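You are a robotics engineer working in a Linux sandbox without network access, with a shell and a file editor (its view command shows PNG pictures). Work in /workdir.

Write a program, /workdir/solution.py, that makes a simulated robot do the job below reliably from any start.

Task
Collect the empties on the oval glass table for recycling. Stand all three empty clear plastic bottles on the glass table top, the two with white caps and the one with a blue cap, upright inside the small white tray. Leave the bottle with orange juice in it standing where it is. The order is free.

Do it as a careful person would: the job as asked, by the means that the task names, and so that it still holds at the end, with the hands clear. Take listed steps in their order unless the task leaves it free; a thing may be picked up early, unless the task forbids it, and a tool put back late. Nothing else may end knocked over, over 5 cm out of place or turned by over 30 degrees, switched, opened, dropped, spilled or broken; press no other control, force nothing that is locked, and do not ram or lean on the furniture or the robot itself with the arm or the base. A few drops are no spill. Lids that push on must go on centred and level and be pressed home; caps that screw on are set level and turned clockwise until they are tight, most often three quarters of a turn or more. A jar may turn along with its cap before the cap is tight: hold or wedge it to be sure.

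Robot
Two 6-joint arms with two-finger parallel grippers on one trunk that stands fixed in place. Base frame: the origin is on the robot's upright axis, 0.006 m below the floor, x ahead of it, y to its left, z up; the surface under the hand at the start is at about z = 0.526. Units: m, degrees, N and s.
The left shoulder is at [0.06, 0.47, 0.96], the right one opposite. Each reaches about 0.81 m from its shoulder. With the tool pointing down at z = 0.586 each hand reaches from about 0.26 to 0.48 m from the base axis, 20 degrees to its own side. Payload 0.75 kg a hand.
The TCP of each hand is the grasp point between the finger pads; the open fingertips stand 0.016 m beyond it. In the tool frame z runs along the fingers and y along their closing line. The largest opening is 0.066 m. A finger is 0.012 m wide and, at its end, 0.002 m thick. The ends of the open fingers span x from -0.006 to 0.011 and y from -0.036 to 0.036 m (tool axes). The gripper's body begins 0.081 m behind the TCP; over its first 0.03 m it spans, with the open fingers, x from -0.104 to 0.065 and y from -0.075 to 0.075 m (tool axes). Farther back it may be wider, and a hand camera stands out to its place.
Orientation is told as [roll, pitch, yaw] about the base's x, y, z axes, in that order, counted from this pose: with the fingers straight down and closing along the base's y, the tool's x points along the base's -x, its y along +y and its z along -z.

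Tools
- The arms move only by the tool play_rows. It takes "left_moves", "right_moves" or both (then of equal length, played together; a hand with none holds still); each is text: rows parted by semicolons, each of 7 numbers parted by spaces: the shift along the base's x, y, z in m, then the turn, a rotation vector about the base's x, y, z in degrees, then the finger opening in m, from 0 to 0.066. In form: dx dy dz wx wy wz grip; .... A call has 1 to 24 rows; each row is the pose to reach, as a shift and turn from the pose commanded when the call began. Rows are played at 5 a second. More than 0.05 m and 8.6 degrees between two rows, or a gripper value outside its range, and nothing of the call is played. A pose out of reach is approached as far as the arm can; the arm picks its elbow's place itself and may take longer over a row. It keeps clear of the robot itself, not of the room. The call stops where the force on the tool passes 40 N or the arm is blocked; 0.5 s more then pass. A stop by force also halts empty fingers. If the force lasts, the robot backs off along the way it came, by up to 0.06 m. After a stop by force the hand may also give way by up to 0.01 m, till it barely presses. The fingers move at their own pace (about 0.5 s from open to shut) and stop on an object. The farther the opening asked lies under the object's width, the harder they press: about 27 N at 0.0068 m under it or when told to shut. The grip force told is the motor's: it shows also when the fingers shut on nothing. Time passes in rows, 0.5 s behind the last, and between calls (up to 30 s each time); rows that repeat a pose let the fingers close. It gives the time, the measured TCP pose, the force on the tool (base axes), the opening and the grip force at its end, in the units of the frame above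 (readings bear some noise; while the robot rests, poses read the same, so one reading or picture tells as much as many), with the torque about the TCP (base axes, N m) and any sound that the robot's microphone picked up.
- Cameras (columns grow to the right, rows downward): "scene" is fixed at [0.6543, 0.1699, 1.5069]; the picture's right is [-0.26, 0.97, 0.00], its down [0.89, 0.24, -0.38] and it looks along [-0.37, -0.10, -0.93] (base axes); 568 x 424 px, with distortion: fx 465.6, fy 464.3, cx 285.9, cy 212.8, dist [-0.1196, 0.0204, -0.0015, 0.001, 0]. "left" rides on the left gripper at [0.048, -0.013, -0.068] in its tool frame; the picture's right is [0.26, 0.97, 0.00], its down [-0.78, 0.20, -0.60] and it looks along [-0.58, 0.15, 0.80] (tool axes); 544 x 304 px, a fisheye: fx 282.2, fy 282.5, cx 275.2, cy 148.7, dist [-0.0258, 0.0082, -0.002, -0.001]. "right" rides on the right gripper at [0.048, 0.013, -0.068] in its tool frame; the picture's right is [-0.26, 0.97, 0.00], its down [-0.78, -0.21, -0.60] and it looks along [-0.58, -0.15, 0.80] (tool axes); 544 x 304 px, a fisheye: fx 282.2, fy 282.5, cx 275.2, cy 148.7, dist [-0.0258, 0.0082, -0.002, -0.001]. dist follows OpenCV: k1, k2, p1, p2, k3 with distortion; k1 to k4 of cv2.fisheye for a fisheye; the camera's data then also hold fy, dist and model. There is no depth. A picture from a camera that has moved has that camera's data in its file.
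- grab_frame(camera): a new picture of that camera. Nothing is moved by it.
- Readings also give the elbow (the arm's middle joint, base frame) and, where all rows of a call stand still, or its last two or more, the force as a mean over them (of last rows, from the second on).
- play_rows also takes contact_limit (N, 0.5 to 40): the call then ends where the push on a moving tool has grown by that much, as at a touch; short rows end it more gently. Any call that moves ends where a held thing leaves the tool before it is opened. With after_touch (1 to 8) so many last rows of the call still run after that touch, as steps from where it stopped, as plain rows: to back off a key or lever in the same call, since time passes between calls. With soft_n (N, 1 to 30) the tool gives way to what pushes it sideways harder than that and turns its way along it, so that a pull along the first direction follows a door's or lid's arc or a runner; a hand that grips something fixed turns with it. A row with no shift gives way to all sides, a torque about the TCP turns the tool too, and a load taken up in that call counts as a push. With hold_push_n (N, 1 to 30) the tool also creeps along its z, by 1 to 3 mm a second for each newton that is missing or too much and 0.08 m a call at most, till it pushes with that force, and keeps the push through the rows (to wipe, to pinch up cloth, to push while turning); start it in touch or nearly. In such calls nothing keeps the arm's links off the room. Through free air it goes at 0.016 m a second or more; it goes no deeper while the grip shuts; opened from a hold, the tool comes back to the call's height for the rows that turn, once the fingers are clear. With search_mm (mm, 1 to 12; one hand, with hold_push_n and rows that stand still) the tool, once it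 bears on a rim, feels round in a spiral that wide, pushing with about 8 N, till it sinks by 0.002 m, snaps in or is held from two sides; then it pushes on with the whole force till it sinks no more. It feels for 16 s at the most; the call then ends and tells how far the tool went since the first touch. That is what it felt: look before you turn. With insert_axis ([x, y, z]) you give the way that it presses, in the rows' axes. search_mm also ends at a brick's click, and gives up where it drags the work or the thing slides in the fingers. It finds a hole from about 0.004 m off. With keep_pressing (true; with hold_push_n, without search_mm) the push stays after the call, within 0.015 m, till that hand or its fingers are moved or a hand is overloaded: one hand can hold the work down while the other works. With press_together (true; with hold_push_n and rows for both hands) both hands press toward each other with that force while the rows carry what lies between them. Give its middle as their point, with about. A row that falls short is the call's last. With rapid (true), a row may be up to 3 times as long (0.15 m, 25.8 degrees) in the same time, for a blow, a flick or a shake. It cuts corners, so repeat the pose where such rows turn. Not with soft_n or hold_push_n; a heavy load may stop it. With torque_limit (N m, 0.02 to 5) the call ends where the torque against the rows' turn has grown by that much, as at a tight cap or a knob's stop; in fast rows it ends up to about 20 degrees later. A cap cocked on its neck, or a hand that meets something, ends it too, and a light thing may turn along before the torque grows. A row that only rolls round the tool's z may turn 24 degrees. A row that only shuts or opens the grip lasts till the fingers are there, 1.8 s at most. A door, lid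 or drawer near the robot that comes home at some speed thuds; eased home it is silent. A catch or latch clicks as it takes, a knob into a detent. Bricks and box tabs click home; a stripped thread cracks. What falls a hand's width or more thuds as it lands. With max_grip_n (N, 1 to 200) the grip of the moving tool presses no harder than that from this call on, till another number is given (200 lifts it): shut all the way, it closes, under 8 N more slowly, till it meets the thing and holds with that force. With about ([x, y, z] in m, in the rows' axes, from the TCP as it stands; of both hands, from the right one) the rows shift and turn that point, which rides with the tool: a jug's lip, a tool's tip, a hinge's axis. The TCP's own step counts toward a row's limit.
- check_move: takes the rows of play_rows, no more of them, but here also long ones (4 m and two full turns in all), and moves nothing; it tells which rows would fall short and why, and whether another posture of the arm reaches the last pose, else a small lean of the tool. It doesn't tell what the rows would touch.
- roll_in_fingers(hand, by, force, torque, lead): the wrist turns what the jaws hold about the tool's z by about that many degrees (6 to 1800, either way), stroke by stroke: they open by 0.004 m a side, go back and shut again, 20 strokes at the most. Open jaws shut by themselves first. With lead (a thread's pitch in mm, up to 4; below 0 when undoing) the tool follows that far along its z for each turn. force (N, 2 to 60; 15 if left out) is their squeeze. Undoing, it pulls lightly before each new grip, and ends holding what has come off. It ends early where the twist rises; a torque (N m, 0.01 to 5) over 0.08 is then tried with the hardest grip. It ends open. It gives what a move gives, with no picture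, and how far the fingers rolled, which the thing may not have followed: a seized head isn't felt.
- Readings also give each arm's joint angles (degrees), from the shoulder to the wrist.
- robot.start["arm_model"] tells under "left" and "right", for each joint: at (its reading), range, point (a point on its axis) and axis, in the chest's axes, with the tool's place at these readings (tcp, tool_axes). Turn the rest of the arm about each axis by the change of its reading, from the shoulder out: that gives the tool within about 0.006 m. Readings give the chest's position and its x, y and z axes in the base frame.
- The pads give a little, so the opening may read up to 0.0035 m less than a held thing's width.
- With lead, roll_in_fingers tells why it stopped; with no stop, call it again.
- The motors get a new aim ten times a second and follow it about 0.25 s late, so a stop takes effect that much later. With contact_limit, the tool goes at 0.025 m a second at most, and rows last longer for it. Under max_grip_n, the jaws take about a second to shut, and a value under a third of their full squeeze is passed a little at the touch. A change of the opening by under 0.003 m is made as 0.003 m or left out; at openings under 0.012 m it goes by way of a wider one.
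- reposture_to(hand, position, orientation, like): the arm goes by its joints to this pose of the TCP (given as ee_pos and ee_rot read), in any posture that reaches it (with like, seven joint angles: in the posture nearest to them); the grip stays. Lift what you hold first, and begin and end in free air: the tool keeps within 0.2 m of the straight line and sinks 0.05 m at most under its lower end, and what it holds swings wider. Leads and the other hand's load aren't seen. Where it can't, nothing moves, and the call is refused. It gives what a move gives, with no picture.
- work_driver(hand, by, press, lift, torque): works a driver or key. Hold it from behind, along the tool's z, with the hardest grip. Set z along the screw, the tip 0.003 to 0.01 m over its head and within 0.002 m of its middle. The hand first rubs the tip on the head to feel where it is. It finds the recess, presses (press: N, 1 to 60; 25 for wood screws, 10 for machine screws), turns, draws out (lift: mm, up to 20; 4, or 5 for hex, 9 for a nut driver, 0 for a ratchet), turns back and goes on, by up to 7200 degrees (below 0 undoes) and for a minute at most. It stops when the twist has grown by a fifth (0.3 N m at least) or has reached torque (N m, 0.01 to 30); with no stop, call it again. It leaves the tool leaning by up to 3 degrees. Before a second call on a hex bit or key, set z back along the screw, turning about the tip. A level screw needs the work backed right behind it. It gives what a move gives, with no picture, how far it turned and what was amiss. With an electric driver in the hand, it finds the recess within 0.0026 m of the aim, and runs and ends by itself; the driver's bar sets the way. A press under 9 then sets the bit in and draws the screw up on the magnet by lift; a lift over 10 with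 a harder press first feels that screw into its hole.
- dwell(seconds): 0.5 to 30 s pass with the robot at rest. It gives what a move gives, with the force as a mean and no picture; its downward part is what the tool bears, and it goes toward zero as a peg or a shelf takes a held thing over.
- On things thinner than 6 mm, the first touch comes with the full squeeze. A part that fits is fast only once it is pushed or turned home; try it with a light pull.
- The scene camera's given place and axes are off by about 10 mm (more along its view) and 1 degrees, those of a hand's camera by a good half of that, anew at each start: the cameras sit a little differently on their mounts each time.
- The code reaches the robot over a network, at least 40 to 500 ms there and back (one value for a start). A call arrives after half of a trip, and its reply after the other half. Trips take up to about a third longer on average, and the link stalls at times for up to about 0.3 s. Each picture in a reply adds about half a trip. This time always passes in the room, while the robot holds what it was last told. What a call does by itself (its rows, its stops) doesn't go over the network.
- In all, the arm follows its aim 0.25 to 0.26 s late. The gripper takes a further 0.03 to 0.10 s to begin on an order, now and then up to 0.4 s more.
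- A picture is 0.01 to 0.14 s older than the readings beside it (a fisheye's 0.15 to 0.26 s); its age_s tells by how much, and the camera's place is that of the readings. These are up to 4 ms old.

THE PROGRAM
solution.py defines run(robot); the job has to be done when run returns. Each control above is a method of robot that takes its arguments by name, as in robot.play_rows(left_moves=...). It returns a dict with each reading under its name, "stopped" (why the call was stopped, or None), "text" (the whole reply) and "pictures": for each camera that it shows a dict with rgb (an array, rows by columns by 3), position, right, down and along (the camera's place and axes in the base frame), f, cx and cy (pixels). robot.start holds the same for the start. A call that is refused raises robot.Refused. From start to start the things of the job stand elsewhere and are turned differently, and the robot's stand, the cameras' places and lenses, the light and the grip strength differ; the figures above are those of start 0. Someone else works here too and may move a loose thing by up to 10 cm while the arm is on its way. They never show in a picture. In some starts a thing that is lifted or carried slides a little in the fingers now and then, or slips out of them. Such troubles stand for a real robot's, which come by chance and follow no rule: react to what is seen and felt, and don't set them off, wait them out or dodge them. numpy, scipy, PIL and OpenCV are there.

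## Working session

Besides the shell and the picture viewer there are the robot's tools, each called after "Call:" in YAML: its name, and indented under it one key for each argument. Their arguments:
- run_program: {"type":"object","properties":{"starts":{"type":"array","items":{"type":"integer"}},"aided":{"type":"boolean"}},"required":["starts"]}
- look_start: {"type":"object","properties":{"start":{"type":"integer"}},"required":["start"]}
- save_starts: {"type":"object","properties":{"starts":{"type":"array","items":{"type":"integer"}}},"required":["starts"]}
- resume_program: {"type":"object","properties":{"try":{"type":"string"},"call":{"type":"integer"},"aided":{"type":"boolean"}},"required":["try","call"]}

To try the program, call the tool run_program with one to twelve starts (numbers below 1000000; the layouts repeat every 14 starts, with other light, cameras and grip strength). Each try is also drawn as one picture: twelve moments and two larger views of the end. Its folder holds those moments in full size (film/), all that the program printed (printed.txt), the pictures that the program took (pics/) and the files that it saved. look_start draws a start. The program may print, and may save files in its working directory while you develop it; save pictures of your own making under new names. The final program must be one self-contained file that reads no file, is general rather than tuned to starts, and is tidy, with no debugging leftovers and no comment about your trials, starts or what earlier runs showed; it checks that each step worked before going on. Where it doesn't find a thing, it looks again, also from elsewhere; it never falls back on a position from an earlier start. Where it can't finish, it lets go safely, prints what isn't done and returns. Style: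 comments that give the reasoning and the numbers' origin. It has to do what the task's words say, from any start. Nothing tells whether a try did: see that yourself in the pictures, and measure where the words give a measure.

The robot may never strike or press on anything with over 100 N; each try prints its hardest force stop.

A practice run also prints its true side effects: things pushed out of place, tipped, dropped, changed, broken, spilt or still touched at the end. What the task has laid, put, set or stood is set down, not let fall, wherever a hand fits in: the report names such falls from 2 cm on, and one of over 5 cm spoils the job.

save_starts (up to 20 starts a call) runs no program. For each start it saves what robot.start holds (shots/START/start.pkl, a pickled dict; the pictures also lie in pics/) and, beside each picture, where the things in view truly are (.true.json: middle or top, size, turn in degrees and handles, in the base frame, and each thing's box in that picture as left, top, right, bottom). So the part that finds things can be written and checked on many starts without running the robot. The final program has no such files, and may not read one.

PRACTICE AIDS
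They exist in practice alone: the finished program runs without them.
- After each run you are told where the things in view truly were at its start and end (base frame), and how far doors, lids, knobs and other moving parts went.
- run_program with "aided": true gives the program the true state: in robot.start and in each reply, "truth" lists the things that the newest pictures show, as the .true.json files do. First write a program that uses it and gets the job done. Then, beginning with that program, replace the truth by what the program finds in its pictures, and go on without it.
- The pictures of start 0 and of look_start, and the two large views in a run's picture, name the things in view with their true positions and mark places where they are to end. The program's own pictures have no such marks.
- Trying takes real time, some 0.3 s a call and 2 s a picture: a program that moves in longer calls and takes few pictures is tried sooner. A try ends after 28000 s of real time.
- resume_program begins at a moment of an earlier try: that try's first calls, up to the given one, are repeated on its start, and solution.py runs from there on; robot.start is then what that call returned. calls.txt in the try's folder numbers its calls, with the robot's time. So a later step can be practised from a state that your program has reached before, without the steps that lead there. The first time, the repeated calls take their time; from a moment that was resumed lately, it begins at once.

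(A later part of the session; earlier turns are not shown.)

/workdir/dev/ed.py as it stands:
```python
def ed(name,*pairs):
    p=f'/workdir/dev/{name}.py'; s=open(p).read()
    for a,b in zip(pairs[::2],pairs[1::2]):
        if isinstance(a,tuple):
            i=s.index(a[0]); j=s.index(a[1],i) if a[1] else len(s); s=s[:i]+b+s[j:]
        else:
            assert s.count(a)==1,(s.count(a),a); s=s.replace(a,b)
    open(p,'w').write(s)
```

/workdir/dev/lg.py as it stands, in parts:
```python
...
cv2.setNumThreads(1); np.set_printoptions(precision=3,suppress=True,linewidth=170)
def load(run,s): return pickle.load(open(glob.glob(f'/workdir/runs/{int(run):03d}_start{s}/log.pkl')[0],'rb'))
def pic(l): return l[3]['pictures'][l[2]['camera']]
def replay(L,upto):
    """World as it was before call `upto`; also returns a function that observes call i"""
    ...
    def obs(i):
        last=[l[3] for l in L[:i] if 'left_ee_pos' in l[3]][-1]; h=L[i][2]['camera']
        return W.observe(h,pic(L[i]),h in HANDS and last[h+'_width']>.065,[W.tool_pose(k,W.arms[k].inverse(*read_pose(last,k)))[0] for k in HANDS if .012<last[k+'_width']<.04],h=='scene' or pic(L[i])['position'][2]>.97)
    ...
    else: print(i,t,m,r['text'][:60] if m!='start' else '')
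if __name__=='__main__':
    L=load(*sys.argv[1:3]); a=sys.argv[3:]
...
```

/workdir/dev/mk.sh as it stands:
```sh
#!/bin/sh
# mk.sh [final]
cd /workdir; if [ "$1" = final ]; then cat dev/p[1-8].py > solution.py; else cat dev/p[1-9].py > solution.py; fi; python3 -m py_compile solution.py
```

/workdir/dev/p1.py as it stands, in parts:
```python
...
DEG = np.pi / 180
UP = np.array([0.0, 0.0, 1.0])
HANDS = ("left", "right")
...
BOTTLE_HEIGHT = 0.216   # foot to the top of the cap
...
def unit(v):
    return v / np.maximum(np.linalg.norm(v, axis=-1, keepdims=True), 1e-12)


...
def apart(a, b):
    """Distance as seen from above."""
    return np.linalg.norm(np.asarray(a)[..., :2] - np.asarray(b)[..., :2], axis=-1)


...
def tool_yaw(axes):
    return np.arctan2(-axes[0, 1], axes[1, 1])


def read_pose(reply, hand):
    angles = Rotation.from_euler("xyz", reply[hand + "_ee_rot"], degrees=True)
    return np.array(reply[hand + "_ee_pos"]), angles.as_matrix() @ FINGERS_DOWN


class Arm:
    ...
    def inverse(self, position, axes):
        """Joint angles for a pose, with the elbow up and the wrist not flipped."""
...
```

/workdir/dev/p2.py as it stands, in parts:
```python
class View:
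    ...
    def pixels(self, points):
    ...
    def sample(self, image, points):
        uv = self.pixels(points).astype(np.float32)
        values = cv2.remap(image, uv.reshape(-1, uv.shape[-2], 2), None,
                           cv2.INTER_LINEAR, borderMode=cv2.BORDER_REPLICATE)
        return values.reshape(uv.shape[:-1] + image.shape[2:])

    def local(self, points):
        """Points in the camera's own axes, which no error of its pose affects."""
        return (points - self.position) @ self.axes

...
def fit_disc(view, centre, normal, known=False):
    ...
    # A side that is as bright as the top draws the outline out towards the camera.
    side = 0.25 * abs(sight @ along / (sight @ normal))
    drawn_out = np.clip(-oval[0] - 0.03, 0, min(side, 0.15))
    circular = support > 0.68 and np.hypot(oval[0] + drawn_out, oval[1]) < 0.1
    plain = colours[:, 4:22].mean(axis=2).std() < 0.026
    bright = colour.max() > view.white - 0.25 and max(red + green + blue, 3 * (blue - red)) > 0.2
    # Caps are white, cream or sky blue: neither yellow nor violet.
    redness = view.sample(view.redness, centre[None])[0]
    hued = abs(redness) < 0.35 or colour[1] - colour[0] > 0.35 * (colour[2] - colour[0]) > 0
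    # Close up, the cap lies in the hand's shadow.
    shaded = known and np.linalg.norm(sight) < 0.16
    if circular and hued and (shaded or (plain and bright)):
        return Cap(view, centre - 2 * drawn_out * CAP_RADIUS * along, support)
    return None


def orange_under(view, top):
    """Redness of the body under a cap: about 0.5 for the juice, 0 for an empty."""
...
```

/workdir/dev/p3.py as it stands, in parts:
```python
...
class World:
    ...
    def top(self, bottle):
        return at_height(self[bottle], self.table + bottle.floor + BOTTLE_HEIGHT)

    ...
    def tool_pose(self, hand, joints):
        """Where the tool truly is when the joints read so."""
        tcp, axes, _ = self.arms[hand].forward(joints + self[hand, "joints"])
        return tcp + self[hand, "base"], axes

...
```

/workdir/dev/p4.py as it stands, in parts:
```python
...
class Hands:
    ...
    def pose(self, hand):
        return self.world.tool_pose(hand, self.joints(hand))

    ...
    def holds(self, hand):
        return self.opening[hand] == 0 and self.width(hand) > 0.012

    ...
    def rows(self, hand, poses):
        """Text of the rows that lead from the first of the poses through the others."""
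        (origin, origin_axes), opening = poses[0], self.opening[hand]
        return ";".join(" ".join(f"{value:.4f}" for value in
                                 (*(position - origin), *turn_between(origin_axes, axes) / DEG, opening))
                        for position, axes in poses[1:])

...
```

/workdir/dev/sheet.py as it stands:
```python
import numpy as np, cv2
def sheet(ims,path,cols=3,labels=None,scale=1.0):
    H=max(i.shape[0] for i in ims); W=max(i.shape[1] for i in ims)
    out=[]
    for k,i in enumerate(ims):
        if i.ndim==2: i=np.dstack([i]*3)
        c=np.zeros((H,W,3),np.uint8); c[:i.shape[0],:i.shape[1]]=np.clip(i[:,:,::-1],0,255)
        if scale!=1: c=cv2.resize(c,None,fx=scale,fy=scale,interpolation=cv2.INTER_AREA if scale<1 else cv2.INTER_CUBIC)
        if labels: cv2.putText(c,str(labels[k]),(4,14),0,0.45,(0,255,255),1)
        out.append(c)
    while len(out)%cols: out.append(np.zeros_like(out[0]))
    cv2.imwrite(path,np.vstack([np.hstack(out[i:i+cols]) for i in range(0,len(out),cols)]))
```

```bash
cd /workdir && python3 dev/lg.py 12 1072 | cut -c1-210 | sed -n 1,125p
```

```text
0 start start 
1 survey/park/travel l [0.237 0.719 1.006] [-1.1, -0.6, 57.7] [8.7, 11.7, 2.5] 0.066  
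2 survey/park/travel l [0.212 0.726 1.009] [-1.1, -0.5, 59.9] [8.7, 11.8, 2.7] 0.066  
3 survey/park/travel r [ 0.213 -0.728  1.004] [0.5, -0.6, -59.8] [5.7, -9.6, -1.6] 0.066  
4 survey/look scene [('w', 0.299, -0.044), ('j', 0.269, 0.069), ('w', 0.357, 0.051), ('b', 0.274, -0.255)] [ 0.498 -0.111  1.494]
5 take/look_at/travel r [ 0.413 -0.135  0.917] [-0.3, 11.2, 39.1] [-15.9, -14.9, -3.2] 0.066  
6 take/look_at/look right [('w', 0.311, -0.042), ('j', 0.28, 0.071)] [ 0.516 -0.105  1.507]
7 take/look_at/travel r [ 0.287 -0.057  0.877] [2.4, 10.3, 61.1] [12.4, 18.3, -2.1] 0.066  
8 take/look_at/look right [('w', 0.371, 0.057), ('w', 0.312, -0.039)] [ 0.516 -0.104  1.497]
9 take/look_at/travel r [ 0.302 -0.051  0.791] [1.6, -0.1, 61.3] [0.8, 1.0, 5.3] 0.066  
10 take/look_at/look right [('w', 0.371, 0.058), ('w', 0.312, -0.039)] [ 0.515 -0.104  1.497]
11 take/check_reach check_move every row is in reach
12 take/straight r [ 0.316 -0.04   0.764] [1.0, -5.3, 61.6] [0.1, 3.6, 4.9] 0.066  
13 take/settle/straight r [ 0.314 -0.04   0.724] [0.9, -5.1, 61.7] [-6.9, -11.6, 7.2] 0.066  
14 take/look right [('w', 0.311, -0.039), ('w', 0.37, 0.057)] [ 0.515 -0.103  1.498]
15 take/set_fingers r [ 0.315 -0.039  0.725] [0.9, -5.6, 61.3] [-2.3, -3.9, 5.3] 0.0311  
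16 take/straight r [ 0.315 -0.035  0.847] [1.0, -5.3, 61.4] [0.6, 1.0, -9.0] 0.0311  
17 deliver/look scene [] [ 0.516 -0.104  1.496]
18 deliver/carry r [ 0.468 -0.054  0.844] [1.5, -4.7, 47.8] [-11.1, -10.9, 2.5] 0.0311  
19 deliver/look scene [('w', 0.372, 0.057), ('j', 0.282, 0.074)] [ 0.516 -0.104  1.496]
20 deliver/look right [('w', 0.372, 0.057)] [ 0.516 -0.104  1.496]
21 deliver/set_down/settle/straight r [ 0.471 -0.055  0.775] [1.3, -5.7, 47.4] [2.1, 2.6, 5.4] 0.0311  
22 deliver/set_down/settle/straight r [ 0.472 -0.055  0.772] [1.2, -5.7, 47.1] [-17.5, -16.6, 4.3] 0.0311  
23 deliver/set_down/straight r [ 0.473 -0.054  0.754] [1.1, -5.5, 47.1] [-15.7, -15.9, 3.8] 0.0311  
24 deliver/set_down/touch_down r [ 0.473 -0.054  0.753] [1.1, -5.3, 47.1] [-16.0, -14.5, 5.6] 0.0311  
25 deliver/set_down/touch_down r [ 0.474 -0.053  0.751] [1.1, -5.7, 47.1] [-4.7, -3.8, 5.2] 0.0311  
26 deliver/set_down/touch_down r [ 0.474 -0.053  0.75 ] [1.1, -5.6, 47.1] [-7.9, -8.1, 5.0] 0.0311  
27 deliver/set_down/touch_down r [ 0.473 -0.054  0.746] [1.1, -5.6, 47.1] [-7.6, -7.2, 5.8] 0.0311  
28 deliver/set_down/touch_down r [ 0.472 -0.054  0.742] [1.1, -5.2, 47.1] [-16.2, -14.9, 5.6] 0.0311  
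29 deliver/set_down/touch_down r [ 0.473 -0.054  0.741] [1.1, -5.4, 47.1] [-12.0, -11.6, 6.1] 0.0311  
30 deliver/set_down/touch_down r [ 0.474 -0.053  0.74 ] [1.1, -5.7, 47.1] [-5.0, -6.1, 5.4] 0.0311  
31 deliver/set_down/touch_down r [ 0.473 -0.054  0.737] [1.1, -5.5, 47.1] [-13.2, -13.1, 6.2] 0.0311  
32 deliver/set_down/touch_down r [ 0.473 -0.054  0.734] [1.1, -5.5, 47.1] [-10.1, -10.5, 5.2] 0.0311  
33 deliver/set_down/touch_down r [ 0.472 -0.055  0.73 ] [1.1, -5.3, 47.0] [-15.2, -15.2, 6.7] 0.0311  
34 deliver/set_down/touch_down r [ 0.473 -0.054  0.729] [1.1, -5.5, 47.0] [-15.5, -14.6, 7.9] 0.0311  
35 deliver/set_down/touch_down r [ 0.473 -0.054  0.73 ] [1.1, -5.7, 47.1] [-14.5, -13.9, 7.8] 0.031  
36 deliver/set_down/touch_down r [ 0.474 -0.053  0.73 ] [1.1, -6.0, 47.1] [-13.6, -13.3, 10.9] 0.031  
37 deliver/set_down/let_go/set_fingers r [ 0.474 -0.053  0.724] [1.1, -5.7, 47.1] [-13.9, -13.1, 6.0] 0.041  
38 deliver/set_down/let_go/set_fingers r [ 0.474 -0.053  0.724] [1.0, -5.9, 47.1] [4.5, 3.3, 3.8] 0.066  
39 deliver/set_down/let_go/look right [('w', 0.472, -0.055)] [ 0.517 -0.103  1.498]
40 deliver/set_down/let_go/straight r [ 0.476 -0.051  0.791] [1.1, -5.7, 47.2] [2.7, 2.8, -8.5] 0.066  
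41 survey/park/travel r [ 0.297 -0.719  1.003] [1.5, -1.8, -45.3] [10.0, -9.2, 0.2] 0.066  
42 survey/park/travel r [ 0.217 -0.725  1.011] [1.6, -1.3, -57.8] [8.1, -12.0, 1.7] 0.066  
43 survey/look scene [('w', 0.472, -0.055), ('b', 0.287, -0.254), ('j', 0.283, 0.075), ('w', 0.372, 0.058)] [ 0.517 -0.103  1.497]
44 take/look_at/travel r [ 0.435 -0.126  0.914] [2.0, 11.0, 41.5] [-18.8, -17.3, -3.3] 0.066  
45 take/look_at/look right [('w', 0.372, 0.058), ('w', 0.471, -0.055), ('j', 0.283, 0.075)] [ 0.517 -0.103  1.497]
46 take/look_at/travel r [0.334 0.019 0.872] [1.8, 0.3, 61.7] [-7.5, -13.7, 1.8] 0.066  
47 take/look_at/look right [('w', 0.471, -0.056), ('j', 0.283, 0.074), ('w', 0.372, 0.057)] [ 0.517 -0.104  1.497]
48 take/look_at/travel r [0.358 0.044 0.793] [1.4, -5.5, 61.7] [-13.3, -19.8, 3.2] 0.066  
49 take/look_at/look right [('j', 0.283, 0.074), ('w', 0.471, -0.056), ('w', 0.372, 0.057)] [ 0.517 -0.104  1.498]
50 take/check_reach check_move every row is in reach
51 take/straight r [0.373 0.058 0.762] [0.9, -15.3, 61.1] [14.4, 24.8, -8.0] 0.066  
52 take/settle/straight r [0.372 0.056 0.725] [0.7, -15.1, 61.2] [-9.8, -14.1, 6.5] 0.066  
53 take/look right [('w', 0.372, 0.057)] [ 0.517 -0.104  1.498]
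54 take/set_fingers r [0.374 0.057 0.724] [0.7, -15.3, 61.2] [-8.4, -12.6, 4.5] 0.0316  
55 take/straight r [0.373 0.058 0.843] [0.8, -14.7, 61.1] [2.2, 0.8, -8.6] 0.0314  
56 deliver/look scene [('j', 0.283, 0.074), ('w', 0.471, -0.056)] [ 0.517 -0.104  1.498]
57 deliver/carry r [ 0.564 -0.151  0.849] [0.9, -15.5, 34.0] [-20.5, -12.3, -0.1] 0.0314  
58 deliver/look scene [('w', 0.471, -0.056), ('j', 0.282, 0.074), ('b', 0.287, -0.255)] [ 0.517 -0.104  1.498]
59 deliver/look right [] [ 0.517 -0.104  1.498]
60 deliver/set_down/settle/straight r [ 0.563 -0.153  0.77 ] [0.9, -14.8, 33.6] [2.6, 2.2, 5.5] 0.0314  
61 deliver/set_down/settle/straight r [ 0.566 -0.151  0.772] [0.9, -15.4, 33.6] [-17.6, -10.4, 5.0] 0.0314  
62 deliver/set_down/straight r [ 0.567 -0.151  0.755] [0.6, -15.6, 34.1] [-7.7, -3.5, 5.4] 0.0314  
63 deliver/set_down/touch_down r [ 0.566 -0.152  0.752] [0.6, -15.3, 34.1] [-12.6, -7.6, 6.2] 0.0314  
64 deliver/set_down/touch_down r [ 0.566 -0.152  0.751] [0.6, -15.2, 34.1] [-15.4, -8.6, 7.0] 0.0314  
65 deliver/set_down/touch_down r [ 0.567 -0.151  0.751] [0.6, -15.5, 34.1] [-14.6, -7.9, 9.8] 0.0314  
66 deliver/set_down/touch_down r [ 0.568 -0.151  0.751] [0.6, -15.7, 34.2] [-15.5, -9.7, 10.8] 0.0314  
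67 deliver/set_down/touch_down r [ 0.569 -0.15   0.751] [0.6, -16.1, 34.2] [-15.0, -7.9, 12.7] 0.0314  
68 deliver/set_down/touch_down r [ 0.57  -0.149  0.751] [0.5, -16.4, 34.1] [-6.8, -3.9, 11.6] 0.0314  
69 deliver/set_down/touch_down r [ 0.57  -0.149  0.751] [0.5, -16.8, 34.1] [-10.8, -7.0, 14.4] 0.0314  
70 deliver/set_down/let_go/set_fingers r [ 0.571 -0.149  0.751] [0.5, -16.8, 34.1] [3.0, 2.0, 0.3] 0.0415  
71 deliver/set_down/let_go/set_fingers r [ 0.571 -0.149  0.751] [0.5, -16.8, 34.1] [3.7, 1.8, -0.1] 0.066  
72 deliver/set_down/let_go/look right [('w', 0.568, -0.15)] [ 0.517 -0.103  1.498]
73 deliver/set_down/let_go/straight r [ 0.564 -0.153  0.768] [0.6, -14.4, 34.2] [-0.2, 0.3, -9.0] 0.066  
74 survey/park/travel r [ 0.218 -0.727  1.01 ] [1.4, -1.3, -57.7] [6.7, -8.7, -1.9] 0.066  
75 survey/park/travel r [ 0.217 -0.727  1.01 ] [1.4, -1.1, -57.7] [4.6, -6.3, -2.4] 0.066  
76 survey/look scene [('w', 0.471, -0.055), ('w', 0.567, -0.15), ('j', 0.282, 0.075), ('b', 0.287, -0.254)] [ 0.517 -0.103  1.498]
77 take/look_at/travel r [ 0.435 -0.126  0.916] [2.3, 10.9, 41.3] [-19.3, -17.1, -3.3] 0.066  
78 take/look_at/look right [('w', 0.471, -0.055), ('j', 0.282, 0.075), ('w', 0.567, -0.15)] [ 0.517 -0.103  1.498]
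79 take/look_at/travel r [ 0.257 -0.261  0.888] [2.1, 9.2, 45.1] [11.0, 10.2, -1.1] 0.066  
80 take/look_at/look right [('b', 0.288, -0.254), ('w', 0.567, -0.15), ('w', 0.471, -0.055)] [ 0.517 -0.103  1.498]
81 take/look_at/travel r [ 0.276 -0.261  0.791] [0.8, -0.1, 45.2] [0.4, 1.7, 6.7] 0.066  
82 take/look_at/look right [('j', 0.282, 0.075), ('b', 0.287, -0.254)] [ 0.517 -0.103  1.498]
83 take/check_reach check_move every row is in reach
84 take/straight r [ 0.286 -0.255  0.763] [0.7, 0.0, 44.7] [-7.1, -5.6, 7.0] 0.066  
85 take/settle/straight r [ 0.29  -0.253  0.725] [0.9, -0.5, 44.3] [-5.9, -3.0, 8.3] 0.066  
86 take/look right [('b', 0.287, -0.254)] [ 0.517 -0.103  1.498]
87 take/set_fingers r [ 0.291 -0.253  0.725] [0.9, -0.6, 44.4] [-7.2, -6.3, 5.2] 0.0306  
88 take/straight r [ 0.29  -0.251  0.848] [1.0, -0.5, 44.7] [1.5, 0.3, -10.4] 0.0304  
89 deliver/look scene [('w', 0.471, -0.055), ('w', 0.567, -0.15), ('j', 0.282, 0.075)] [ 0.517 -0.103  1.498]
90 deliver/carry r [ 0.462 -0.143  0.842] [1.5, 0.6, 41.3] [-15.1, -12.7, 0.5] 0.0304  
91 deliver/look scene [('w', 0.455, -0.141), ('j', 0.283, 0.075)] [ 0.517 -0.103  1.498]
92 deliver/look right [] [ 0.517 -0.103  1.498]
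93 recover/straight r [ 0.464 -0.144  0.845] [1.7, 0.8, 41.2] [-0.8, 0.9, -9.5] 0.0304  
94 recover/straight r [ 0.463 -0.145  0.845] [1.7, 1.1, 41.2] [-0.5, -1.0, -8.3] 0.0304  
95 recover/straight r [ 0.462 -0.145  0.848] [1.8, 1.6, 41.2] [-2.8, -2.2, -6.4] 0.0304  
96 recover/straight r [ 0.463 -0.145  0.849] [1.8, 1.6, 41.2] [-2.8, -2.1, -7.6] 0.0304  
97 recover/straight r [ 0.463 -0.145  0.849] [1.8, 1.6, 41.2] [-3.3, -2.7, -7.3] 0.0304  
98 recover/straight r [ 0.463 -0.145  0.849] [1.8, 1.6, 41.2] [7.4, 6.0, -4.2] 0.0304  
99 recover/straight r [ 0.463 -0.145  0.849] [1.8, 1.6, 41.2] [5.7, 4.3, -5.0] 0.0304  
100 recover/straight r [ 0.463 -0.145  0.85 ] [1.8, 1.6, 41.2] [-3.5, -3.5, -7.1] 0.0304  
101 recover/straight r [ 0.463 -0.145  0.85 ] [1.8, 1.6, 41.2] [-2.7, -3.0, -5.9] 0.0304  
```

```bash
cd /workdir && cat dev/sheet.py && python3 - <<'E'
import sys; sys.path.insert(0,'/workdir/dev')
from lg import *
L=load(12,1072)
ids=[20,53,59,72,39,92]
sheet([pic(L[i])['rgb'] for i in ids],'/workdir/my/a.png',2,[str(i) for i in ids],1.0)
ids=[56,58,89,91]
sheet([pic(L[i])['rgb'] for i in ids],'/workdir/my/b.png',2,[str(i) for i in ids],1.2)
E
```

```text
import numpy as np, cv2
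def sheet(ims,path,cols=3,labels=None,scale=1.0):
    H=max(i.shape[0] for i in ims); W=max(i.shape[1] for i in ims)
    out=[]
    for k,i in enumerate(ims):
        if i.ndim==2: i=np.dstack([i]*3)
        c=np.zeros((H,W,3),np.uint8); c[:i.shape[0],:i.shape[1]]=np.clip(i[:,:,::-1],0,255)
        if scale!=1: c=cv2.resize(c,None,fx=scale,fy=scale,interpolation=cv2.INTER_AREA if scale<1 else cv2.INTER_CUBIC)
        if labels: cv2.putText(c,str(labels[k]),(4,14),0,0.45,(0,255,255),1)
        out.append(c)
    while len(out)%cols: out.append(np.zeros_like(out[0]))
    cv2.imwrite(path,np.vstack([np.hstack(out[i:i+cols]) for i in range(0,len(out),cols)]))
```

View /workdir/my/a.png

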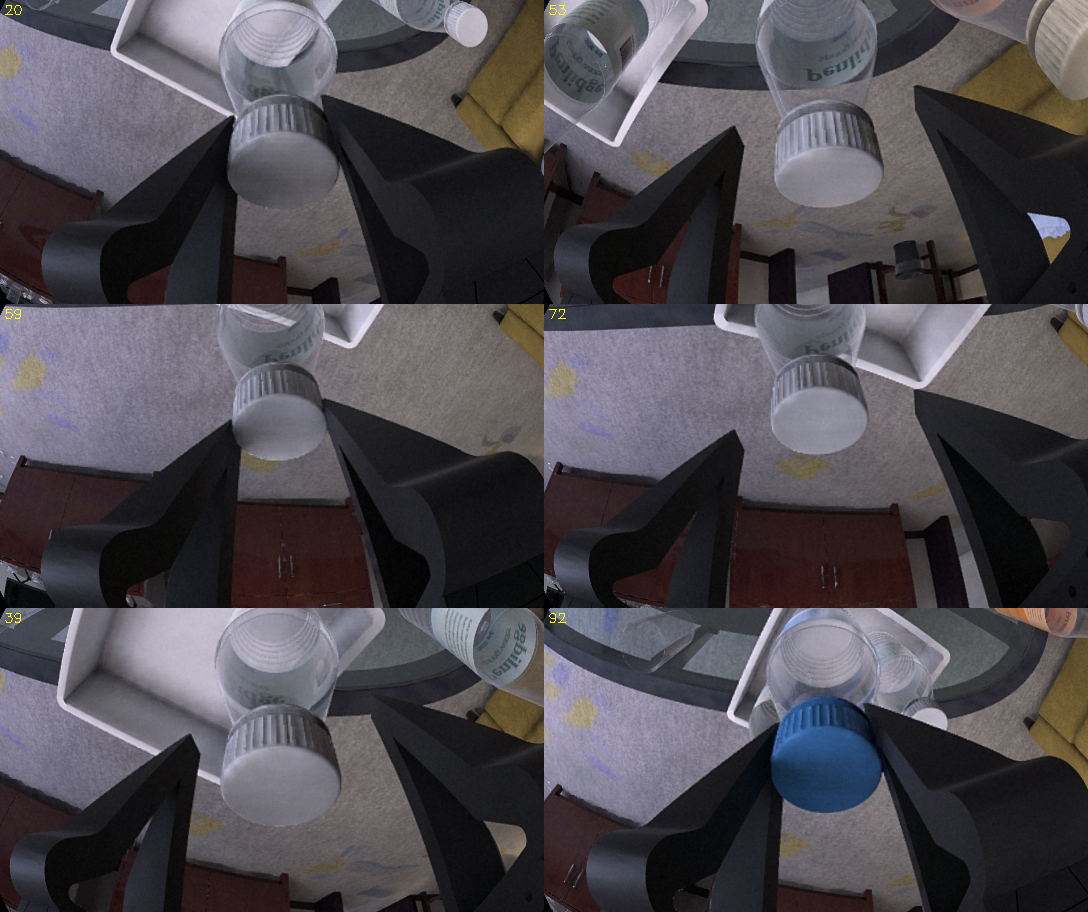

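View /workdir/my/b.png

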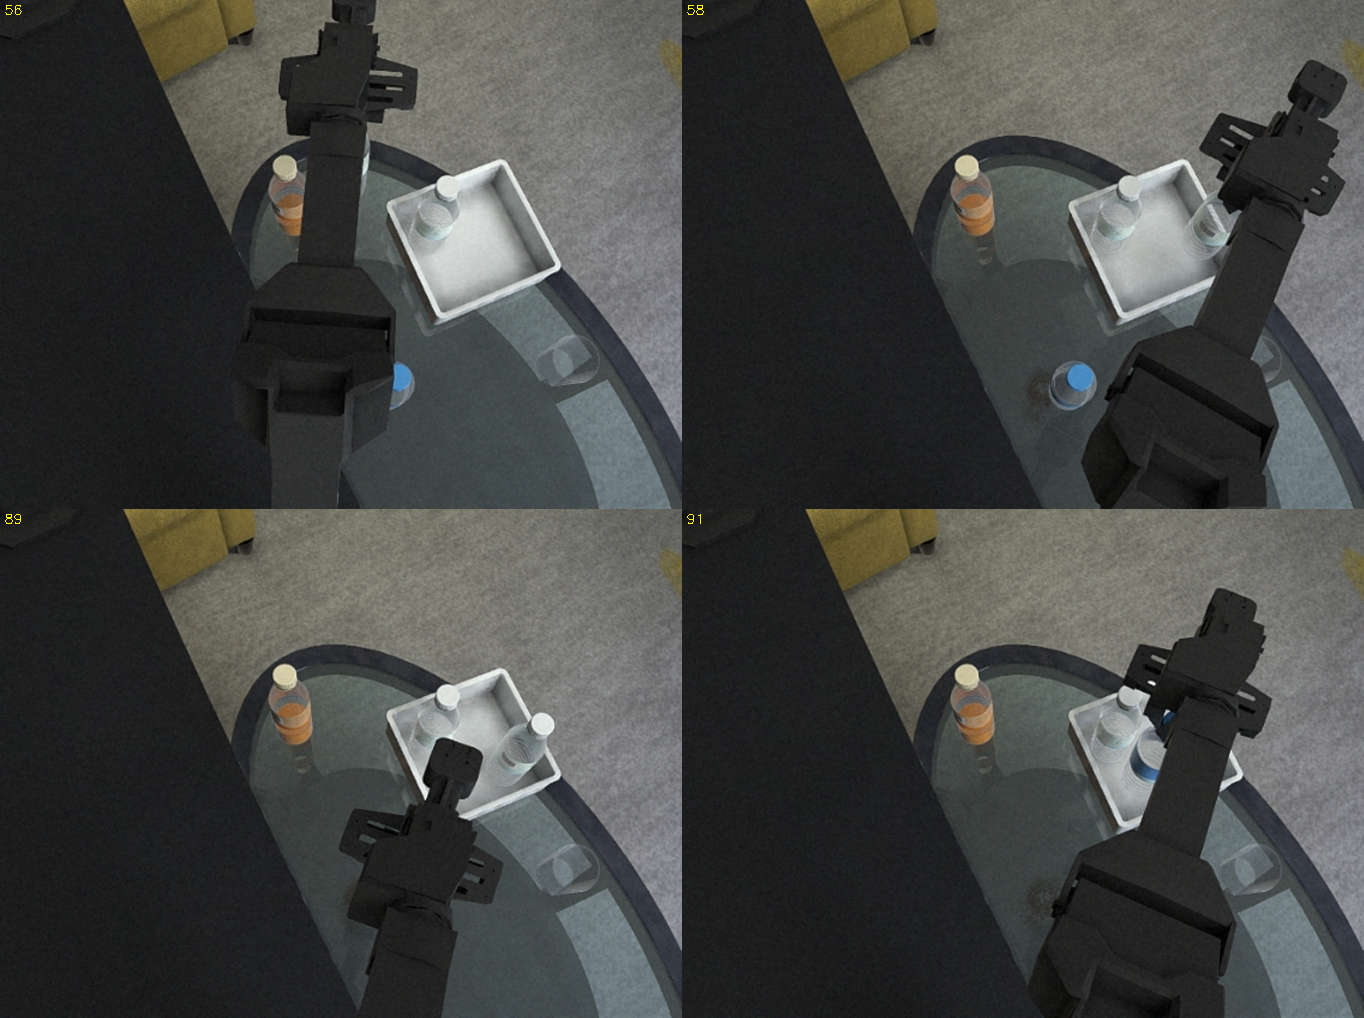

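```bash
cd /workdir && python3 dev/lg.py 12 60 | grep -v touch_down | cut -c1-170 | grep look | grep -v travel | head -50; python3 - <<'E'
import sys; sys.path.insert(0,'/workdir/dev')
from lg import *
L=load(12,60)
i=[i for i,l in enumerate(L) if l[1]=='grab_frame'][0]
sheet([pic(L[i])['rgb']],'/workdir/my/a.png',1,[str(i)],1.5)
E
```

```text
3 survey/look scene [('w', 0.248, -0.06), ('b', 0.495, 0.165), ('w', 0.495, -0.131)] [0.333 0.119 0.723]
5 survey/look_at/look left [('j', 0.331, -0.137)] [0.343 0.113 0.721]
7 take/look_at/look left [('w', 0.504, -0.139), ('j', 0.331, -0.139)] [0.344 0.112 0.719]
9 take/look_at/look left [('j', 0.33, -0.143), ('w', 0.254, -0.071)] [0.341 0.108 0.723]
11 take/look_at/look left [('w', 0.256, -0.07), ('j', 0.332, -0.142)] [0.344 0.108 0.723]
17 take/look left [('w', 0.257, -0.07)] [0.345 0.108 0.722]
21 deliver/look scene [('b', 0.506, 0.156), ('w', 0.506, -0.142), ('j', 0.333, -0.142)] [0.345 0.108 0.722]
23 deliver/look scene [('b', 0.506, 0.156), ('w', 0.506, -0.142)] [0.345 0.108 0.722]
24 deliver/look left [('b', 0.506, 0.155), ('w', 0.505, -0.143)] [0.344 0.108 0.72 ]
39 deliver/set_down/let_go/look left [('w', 0.279, 0.118)] [0.344 0.106 0.719]
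43 survey/look scene [('w', 0.279, 0.118), ('b', 0.506, 0.152), ('w', 0.504, -0.145)] [0.344 0.105 0.718]
45 survey/look_at/look right [('w', 0.279, 0.118), ('j', 0.331, -0.145), ('w', 0.505, -0.145)] [0.344 0.105 0.719]
48 take/look_at/look left [('w', 0.279, 0.119), ('j', 0.331, -0.145)] [0.344 0.105 0.718]
50 take/look_at/look left [('b', 0.506, 0.153)] [0.344 0.105 0.719]
52 take/look_at/look left [('b', 0.506, 0.153)] [0.344 0.105 0.719]
57 take/look left [('b', 0.506, 0.153)] [0.344 0.105 0.719]
60 deliver/look scene [('w', 0.278, 0.119), ('j', 0.331, -0.145), ('w', 0.504, -0.145)] [0.344 0.105 0.718]
62 deliver/look scene [('w', 0.278, 0.119), ('w', 0.504, -0.146)] [0.344 0.105 0.718]
63 deliver/look left [] [0.344 0.105 0.718]
78 deliver/set_down/let_go/look left [('b', 0.401, 0.108)] [0.345 0.103 0.718]
83 survey/look scene [('b', 0.402, 0.108), ('w', 0.279, 0.117), ('w', 0.506, -0.147)] [0.345 0.103 0.718]
85 survey/look_at/look right [('b', 0.402, 0.108), ('j', 0.332, -0.147)] [0.346 0.103 0.718]
87 take/look_at/look right [('w', 0.28, 0.117), ('w', 0.506, -0.147), ('b', 0.402, 0.108)] [0.346 0.104 0.718]
89 take/look_at/look right [('w', 0.506, -0.146)] [0.346 0.104 0.718]
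91 take/look_at/look right [('w', 0.506, -0.146)] [0.346 0.104 0.718]
97 take/look right [('w', 0.506, -0.146)] [0.346 0.104 0.718]
101 deliver/look scene [('b', 0.402, 0.108), ('w', 0.28, 0.118)] [0.346 0.104 0.718]
103 deliver/look scene [('j', 0.332, -0.146), ('b', 0.402, 0.108)] [0.346 0.104 0.718]
104 deliver/look right [('w', 0.28, 0.118)] [0.346 0.104 0.718]
123 deliver/set_down/let_go/look right [('w', 0.404, 0.111), ('w', 0.349, 0.041)] [0.345 0.103 0.717]
127 survey/look scene [('b', 0.402, 0.108), ('w', 0.28, 0.117), ('w', 0.348, 0.041)] [0.346 0.103 0.717]
129 survey/look_at/look right [('w', 0.48, 0.035), ('b', 0.402, 0.108), ('j', 0.332, -0.147)] [0.346 0.103 0.717]
132 take/look_at/look left [('w', 0.28, 0.117), ('j', 0.332, -0.147), ('w', 0.348, 0.041), ('b', 0.402, 0.109)] [0.346 0.103 0.717]
134 take/look_at/look left [('j', 0.574, -0.257), ('j', 0.332, -0.147)] [0.346 0.103 0.717]
137 survey/look scene [('b', 0.402, 0.108), ('w', 0.28, 0.117), ('w', 0.348, 0.041)] [0.346 0.103 0.717]
139 survey/look_at/look right [] [0.346 0.103 0.717]
141 survey/look_at/look right [] [0.346 0.103 0.717]
```

View /workdir/my/a.png

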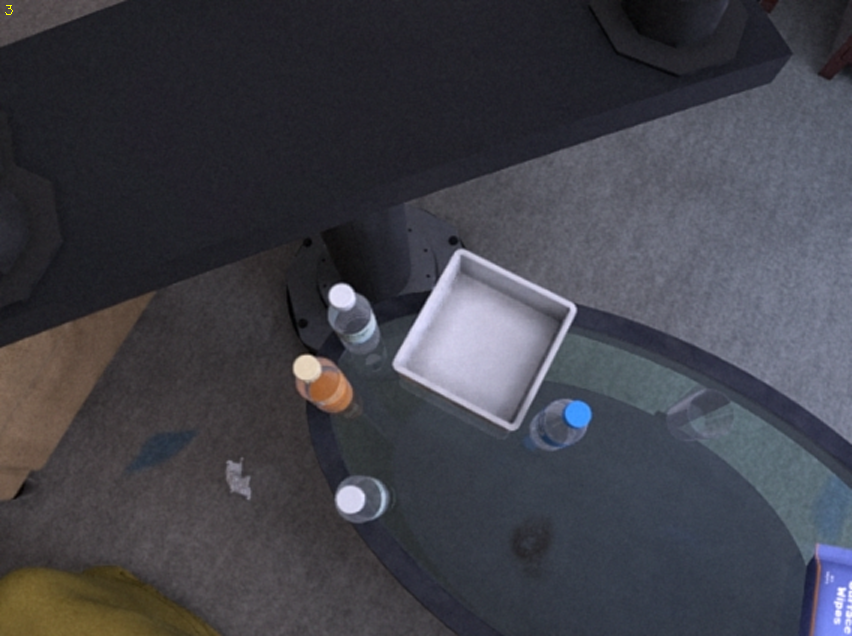

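```bash
cd /workdir && cat > dev/caps.py <<'E'
"""caps.py RUN START i j k : replay and draw the caps found in these calls -> my/a.png"""
import sys; sys.path.insert(0,'/workdir/dev')
import lg
from lg import *
L=load(*sys.argv[1:3]); ids=list(map(int,sys.argv[3:])); W,obs=replay(L,0); ims=[]
got=[]; f0=lg.find_caps
def spy(view,*a):
    r=f0(view,*a); got[:]=[(c,view.position+view.axes@c.local,view.pixels(view.position+view.axes@c.local),view.sample(view.redness,(view.position+view.axes@c.local)[None])[0]) for c in r]; return r
lg.find_caps=spy
for i in range(max(ids)+1):
    if L[i][1]!='grab_frame': continue
    v=obs(i)
    if i in ids:
        im=pic(L[i])['rgb'].copy()
        for c,p,uv,red in got:
            print(i,p,'d %.3f sup %.2f red %.2f'%(np.linalg.norm(c.local),c.support,red),c.orange)
            cv2.circle(im,tuple(np.round(uv).astype(int).tolist()),3,(255,0,0),1)
        ims.append(im)
sheet(ims,'/workdir/my/a.png',2,list(map(str,ids)))
E
python3 dev/caps.py 12 60 3 123 129 134
```

```text
3 [ 0.495 -0.131  0.734] d 0.769 sup 1.00 red 0.07 0.017716983
3 [0.495 0.165 0.748] d 0.778 sup 0.98 red -1.06 -0.045295715
3 [ 0.257 -0.059  0.768] d 0.779 sup 0.90 red 0.07 0.027595766
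123 [0.348 0.044 0.734] d 0.085 sup 1.00 red 0.00 0.039725166
123 [0.407 0.118 0.731] d 0.169 sup 0.77 red -0.05 0.11393936
129 [ 0.331 -0.144  0.729] d 0.231 sup 1.00 red 0.26 0.6756927
129 [0.404 0.12  0.729] d 0.395 sup 1.00 red -0.66 0.0031971291
129 [0.541 0.105 0.664] d 0.486 sup 0.69 red -0.15 -0.04521947
134 [ 0.32  -0.181  0.699] d 0.360 sup 0.79 red 0.30 0.5378741
```

View /workdir/my/a.png

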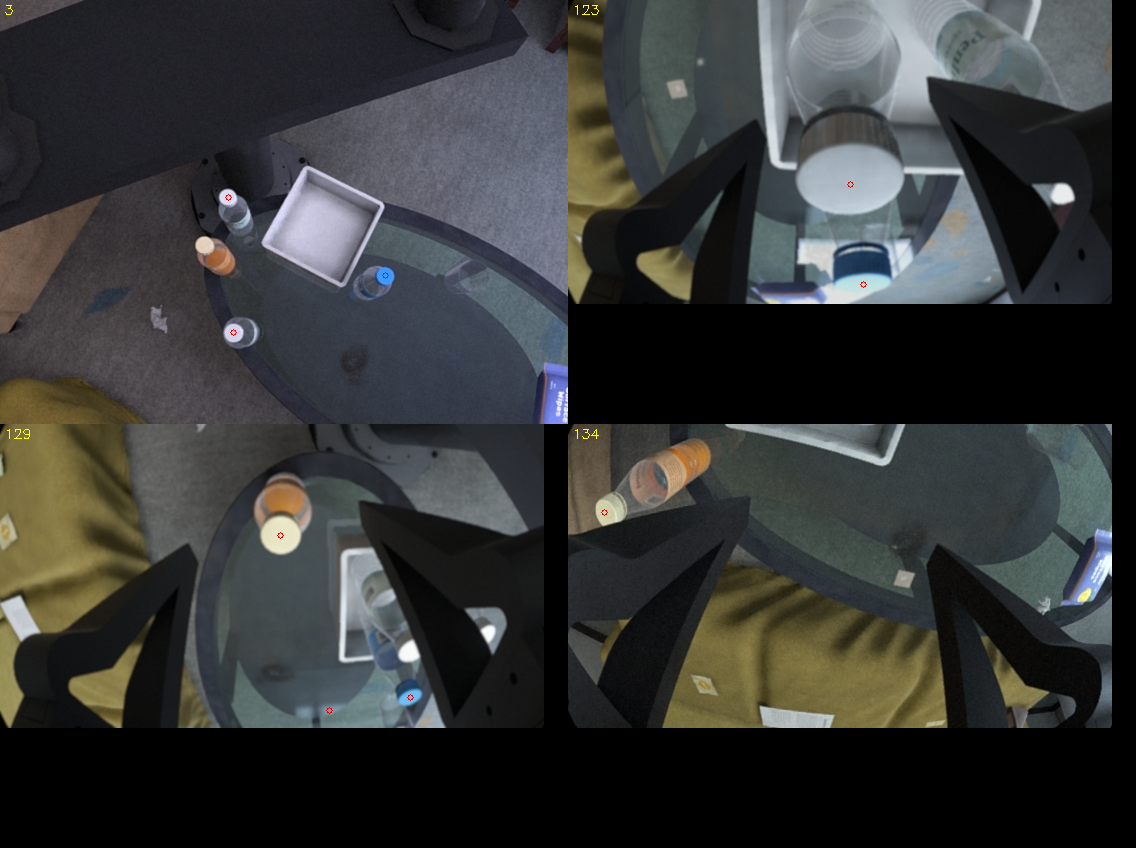

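```bash
cd /workdir && ls runs | tr '\n' ' '; du -sh runs; cat > dev/capstat.py <<'E'
"""capstat.py RUN... : replay logs with loosened tests, collect all caps with labels -> my/capstat.pkl"""
import sys; sys.path.insert(0,'/workdir/dev')
import lg
from lg import *
from multiprocessing import Pool
def one(d):
    L=pickle.load(open(d+'/log.pkl','rb')); W,obs=replay(L,0); rows=[]
    src=open('/workdir/dev/p2.py').read().replace('abs(redness) < 0.35','abs(redness) < 3.5'); G=dict(vars(lg)); exec(src,G)
    for i,l in enumerate(L):
        if l[1]!='grab_frame': continue
        v=obs(i); tops=[W.top(b) for b in W.bottles]
        for c in G['find_caps'](v,W.table+BOTTLE_HEIGHT,[]):
            p=v.position+v.axes@c.local; s=p-v.position
            q=v.position+s*(W.table+BOTTLE_HEIGHT-v.position[2])/s[2]
            rows.append(dict(d=d[-14:],i=i,cam=v.camera,q=q,dist=np.linalg.norm(s),dz=p[2]-q[2],ang=np.degrees(np.arccos(-unit(s)[2])),sup=c.support,red=v.sample(v.redness,p[None])[0],col=v.sample(v.log,p[None])[0],orange=c.orange,stack=l[0]))
    for r in rows: r['n']=sum(apart(r['q'],o['q'])<0.018 for o in rows); r['ncam']=len({o['cam']=='scene' for o in rows if apart(r['q'],o['q'])<0.022})
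    for r in rows:
        near=[o for o in rows if apart(r['q'],o['q'])<0.022]
        r['kind']='blue' if np.median([o['red'] for o in near])<-.35 else 'juice' if np.median([o['orange'] or 0 for o in near])>.22 else 'white'
    return rows
if __name__=='__main__':
    ds=[d for r in sys.argv[1:] for d in glob.glob(f'/workdir/runs/{int(r):03d}_start*')]
    pickle.dump(sum(Pool(2).map(one,ds,1),[]),open('/workdir/my/capstat.pkl','wb'))
E
time python3 dev/capstat.py 10 11 12
```

```text
002_start0 003_start0 003_start1 003_start2 003_start3 004_start1 004_start10 004_start11 004_start12 004_start2 004_start3 004_start4 004_start5 004_start6 004_start7 004_start8 004_start9 005_start13 008_start14 008_start15 008_start16 009_start14 009_start15 009_start16 009_start17 010_start14 010_start16 011_start16 011_start17 011_start18 011_start19 011_start20 011_start21 011_start22 011_start23 012_start1072 012_start60 012_start61 012_start66 012_start67 012_start68 012_start69 012_start73 1017M	runs
real	3m6.907s
user	5m51.316s
sys	0m10.386s
```

```bash
cd /workdir && df -h . | tail -1; python3 - <<'E'
import pickle,numpy as np
np.set_printoptions(precision=2,suppress=True,linewidth=170)
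R=pickle.load(open('my/capstat.pkl','rb'))
true=[r for r in R if r['n']>=2 and (r['ncam']==2 or r['n']>=5)]; false=[r for r in R if not(r['n']>=2 and (r['ncam']==2 or r['n']>=5))]
print(len(true),len(false))
for k in ('white','juice','blue'):
  for sc in (True,False):
    for flat in (False,True):
        a=[r for r in true if r['kind']==k and (r['cam']=='scene')==sc and (r['ang']>45)==flat]
        if a: print(k,'scene' if sc else 'hand','flat' if flat else 'steep',len(a),'red',np.percentile([r['red'] for r in a],[0,5,50,95,100]),'sup',np.percentile([r['sup'] for r in a],[0,3,10,50]),'dz/d',np.percentile([r['dz']/r['dist'] for r in a],[0,3,50,97,100]),'or',np.percentile([r['orange'] for r in a if r['orange'] is not None],[0,3,50,97,100]))
for r in false: print(r['d'],r['i'],r['cam'][0],r['q'][:2],'d%.2f dz/d%.2f a%d s%.2f r%.2f'%(r['dist'],r['dz']/r['dist'],r['ang'],r['sup'],r['red']),r['n'],r['stack'][:7])
E
```

```text
/dev/vda        252G  2.6G   79G   4% /
976 29
white scene steep 250 red [-0.03 -0.01  0.03  0.07  0.08] sup [0.71 0.82 0.92 0.98] dz/d [-0.04 -0.03 -0.    0.02  0.05] or [-0.06 -0.04  0.01  0.06  0.11]
white hand steep 175 red [-0.1  -0.08  0.03  0.1   0.23] sup [0.71 0.75 0.83 0.98] dz/d [-0.04 -0.02  0.01  0.06  0.09] or [-0.12 -0.1   0.01  0.07  0.1 ]
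white hand flat 74 red [-0.03 -0.    0.05  0.19  0.83] sup [0.69 0.73 0.81 0.96] dz/d [-0.14 -0.1   0.01  0.06  0.07] or [-0.93 -0.1   0.02  0.08  0.13]
juice scene steep 151 red [0.19 0.21 0.27 0.35 0.36] sup [0.69 0.81 0.88 0.96] dz/d [-0.05 -0.03  0.    0.03  0.03] or [0.01 0.4  0.64 0.82 0.83]
juice hand steep 41 red [0.15 0.16 0.25 0.29 0.34] sup [0.69 0.69 0.71 0.96] dz/d [-0.01 -0.    0.01  0.02  0.04] or [0.2  0.31 0.59 0.73 0.8 ]
juice hand flat 49 red [0.15 0.18 0.27 0.32 0.34] sup [0.69 0.69 0.78 0.92] dz/d [-0.18 -0.16  0.01  0.02  0.02] or [-0.91 -0.02  0.57  0.84  0.87]
blue scene steep 124 red [-1.1  -1.06 -0.9  -0.76 -0.45] sup [0.69 0.78 0.92 0.98] dz/d [-0.07 -0.03 -0.01  0.01  0.02] or [-0.1  -0.09 -0.02  0.01  0.03]
blue hand steep 82 red [-1.05 -1.   -0.91 -0.79 -0.72] sup [0.88 0.88 0.92 0.98] dz/d [-0.01 -0.    0.01  0.08  0.09] or [-0.05 -0.04  0.    0.04  0.05]
blue hand flat 30 red [-1.04 -1.02 -0.86 -0.64 -0.58] sup [0.73 0.73 0.83 0.98] dz/d [-0.13 -0.05 -0.    0.03  0.08] or [-0.13 -0.13 -0.05  0.02  0.03]
ns/010_start14 112 s [0.47 0.21] d0.83 dz/d0.00 a17 s0.94 r0.01 1 survey/
ns/011_start18 46 l [ 0.38 -0.02] d0.28 dz/d0.04 a43 s0.71 r0.56 1 take/lo
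ns/011_start18 80 r [0.69 0.25] d0.74 dz/d-0.10 a63 s0.92 r0.70 1 take/lo
ns/011_start18 96 s [0.33 0.05] d0.81 dz/d-0.06 a10 s0.79 r-0.01 1 deliver
ns/011_start21 19 l [0.42 0.79] d0.53 dz/d-0.13 a61 s0.69 r-0.40 1 deliver
ns/011_start21 105 s [0.38 0.57] d0.92 dz/d-0.01 a18 s1.00 r0.02 1 survey/
ns/011_start19 4 s [ 0.47 -0.06] d1.15 dz/d0.01 a28 s0.96 r0.02 1 survey/
ns/011_start16 15 s [0.2  0.56] d1.12 dz/d-0.05 a43 s0.73 r-0.46 1 survey/
ns/011_start16 17 l [0.69 0.08] d0.78 dz/d-0.11 a63 s0.83 r0.33 1 take/lo
ns/011_start16 83 s [0.35 0.58] d0.98 dz/d0.08 a45 s0.83 r0.74 1 survey/
ns/011_start16 83 s [0.22 0.55] d1.09 dz/d-0.03 a43 s0.73 r-0.46 2 survey/
ns/011_start16 98 s [0.22 0.56] d1.11 dz/d-0.04 a43 s0.79 r-0.44 2 deliver
ns/011_start20 121 r [ 0.31 -0.02] d0.29 dz/d-0.03 a39 s0.75 r0.57 1 take/lo
ns/011_start20 152 s [0.53 0.  ] d0.84 dz/d-0.00 a28 s0.96 r-0.83 1 survey/
ns/011_start23 6 r [ 0.8  -0.56] d0.78 dz/d-0.12 a63 s0.85 r-0.11 1 take/lo
ns/011_start23 115 s [ 0.59 -0.1 ] d0.84 dz/d-0.01 a8 s0.94 r0.02 1 survey/
ns/011_start22 120 s [ 0.48 -0.05] d0.84 dz/d0.00 a16 s0.92 r0.03 1 survey/
ns/012_start69 57 s [0.48 0.27] d0.88 dz/d0.03 a33 s0.77 r0.05 1 deliver
ns/012_start69 117 s [ 0.49 -0.1 ] d0.88 dz/d-0.01 a28 s1.00 r-0.95 1 survey/
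ns/012_start73 8 l [ 0.53 -0.21] d0.48 dz/d-0.14 a55 s0.79 r0.51 1 take/lo
ns/012_start73 80 l [ 0.51 -0.11] d0.73 dz/d-0.11 a64 s0.94 r0.46 1 take/lo
ns/012_start73 110 s [0.46 0.1 ] d0.86 dz/d-0.01 a16 s1.00 r0.05 1 survey/
ns/012_start68 4 s [ 0.28 -0.15] d0.84 dz/d-0.03 a18 s1.00 r-0.85 1 survey/
ns/012_start68 110 s [ 0.54 -0.14] d0.86 dz/d0.01 a28 s1.00 r0.03 1 survey/
ns/012_start67 82 r [ 0.59 -0.63] d0.52 dz/d-0.13 a56 s0.81 r0.50 1 take/lo
ns/012_start67 112 s [ 0.53 -0.27] d0.91 dz/d-0.00 a11 s1.00 r-0.00 1 survey/
ns/012_start60 45 r [0.48 0.05] d0.50 dz/d-0.14 a53 s0.69 r-0.17 2 survey/
ns/012_start60 87 r [0.69 0.25] d0.65 dz/d-0.05 a63 s0.92 r0.35 1 take/lo
ns/012_start60 129 r [0.48 0.04] d0.48 dz/d-0.13 a54 s0.79 r-0.15 2 survey/
```

```bash
cd /workdir && python3 - <<'E'
import sys; sys.path.insert(0,'dev')
from ed import ed
ed('p2','''        self.blue = view.sample(view.redness, centre[None])[0] < -0.35
        self.orange = orange_under(view, centre)
''','''        self.redness = view.sample(view.redness, centre[None])[0]
        self.blue = self.redness < -0.35    # blue caps give about -0.9, white ones 0, the cream one 0.27
        self.orange = orange_under(view, centre)
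        # Seen flatter than this, glare from the window may bleach a cap or feign one.
        self.steep = unit(view.position - centre)[2] > np.cos(50 * DEG)
''','hued = abs(redness) < 0.35 or','hued = -0.35 < redness < 0.45 or')
ed('p3','''        self.oranges = []
''','''        self.sightings = []
''',('''        if not self.oranges:''','''

class World'''),'''        colours = [(cap.orange, cap.redness) for cap in self.sightings if cap.steep and cap.orange is not None]
        if not colours:
            return "unknown"
        # Either an orange body or a cream cap tells the juice.
        return "juice" if (np.median(colours, axis=0) > (0.22, 0.17)).any() else "white"
''','''            if not taken and not refuted:''','''            if cap.steep and cap.support > 0.75 and not taken and not refuted:''',
'''                thing.oranges += [] if seen.orange is None else [seen.orange]
''','''                thing.sightings.append(seen)
''','''view.local(place))) > 0.025 for place in held)]''','''view.local(place))) > 0.04 for place in held)]''',
'''`held` lists the places of caps that are in a hand. Only with `seek_tray`
        is the tray looked for away from its known place.''','''`held` lists points along a bottle that is in a hand, whose round foot looks
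        like a cap. Only with `seek_tray` is the tray looked for away from its known place.''',
'''        # Glare can bleach a cap that is seen flat from close up, so colour doesn't count there.
''','','''or np.linalg.norm(cap.local) < 0.1)''','''or not cap.steep or np.linalg.norm(cap.local) < 0.1)''')
ed('p5','''        held = [hands.pose(hand)[0] for hand in HANDS if hands.holds(hand)]
''','''        held = [hands.pose(hand)[0] - depth * UP for hand in HANDS if hands.holds(hand)
                for depth in np.linspace(0, BOTTLE_HEIGHT, 8)]
''','np.arctan2(-axes[0, 1], axes[1, 1]), self','tool_yaw(axes), self')
ed('lg','''[W.tool_pose(k,W.arms[k].inverse(*read_pose(last,k)))[0] for k in HANDS if .012<last[k+'_width']<.04]''','''[W.tool_pose(k,W.arms[k].inverse(*read_pose(last,k)))[0]-d*UP for k in HANDS if .012<last[k+'_width']<.04 for d in np.linspace(0,.216,8)]''')
E
sh dev/mk.sh && python3 dev/caps.py 12 1072 91
```

```text
91 [0.281 0.07  0.74 ] d 0.858 sup 0.94 red 0.25 0.6255358
```

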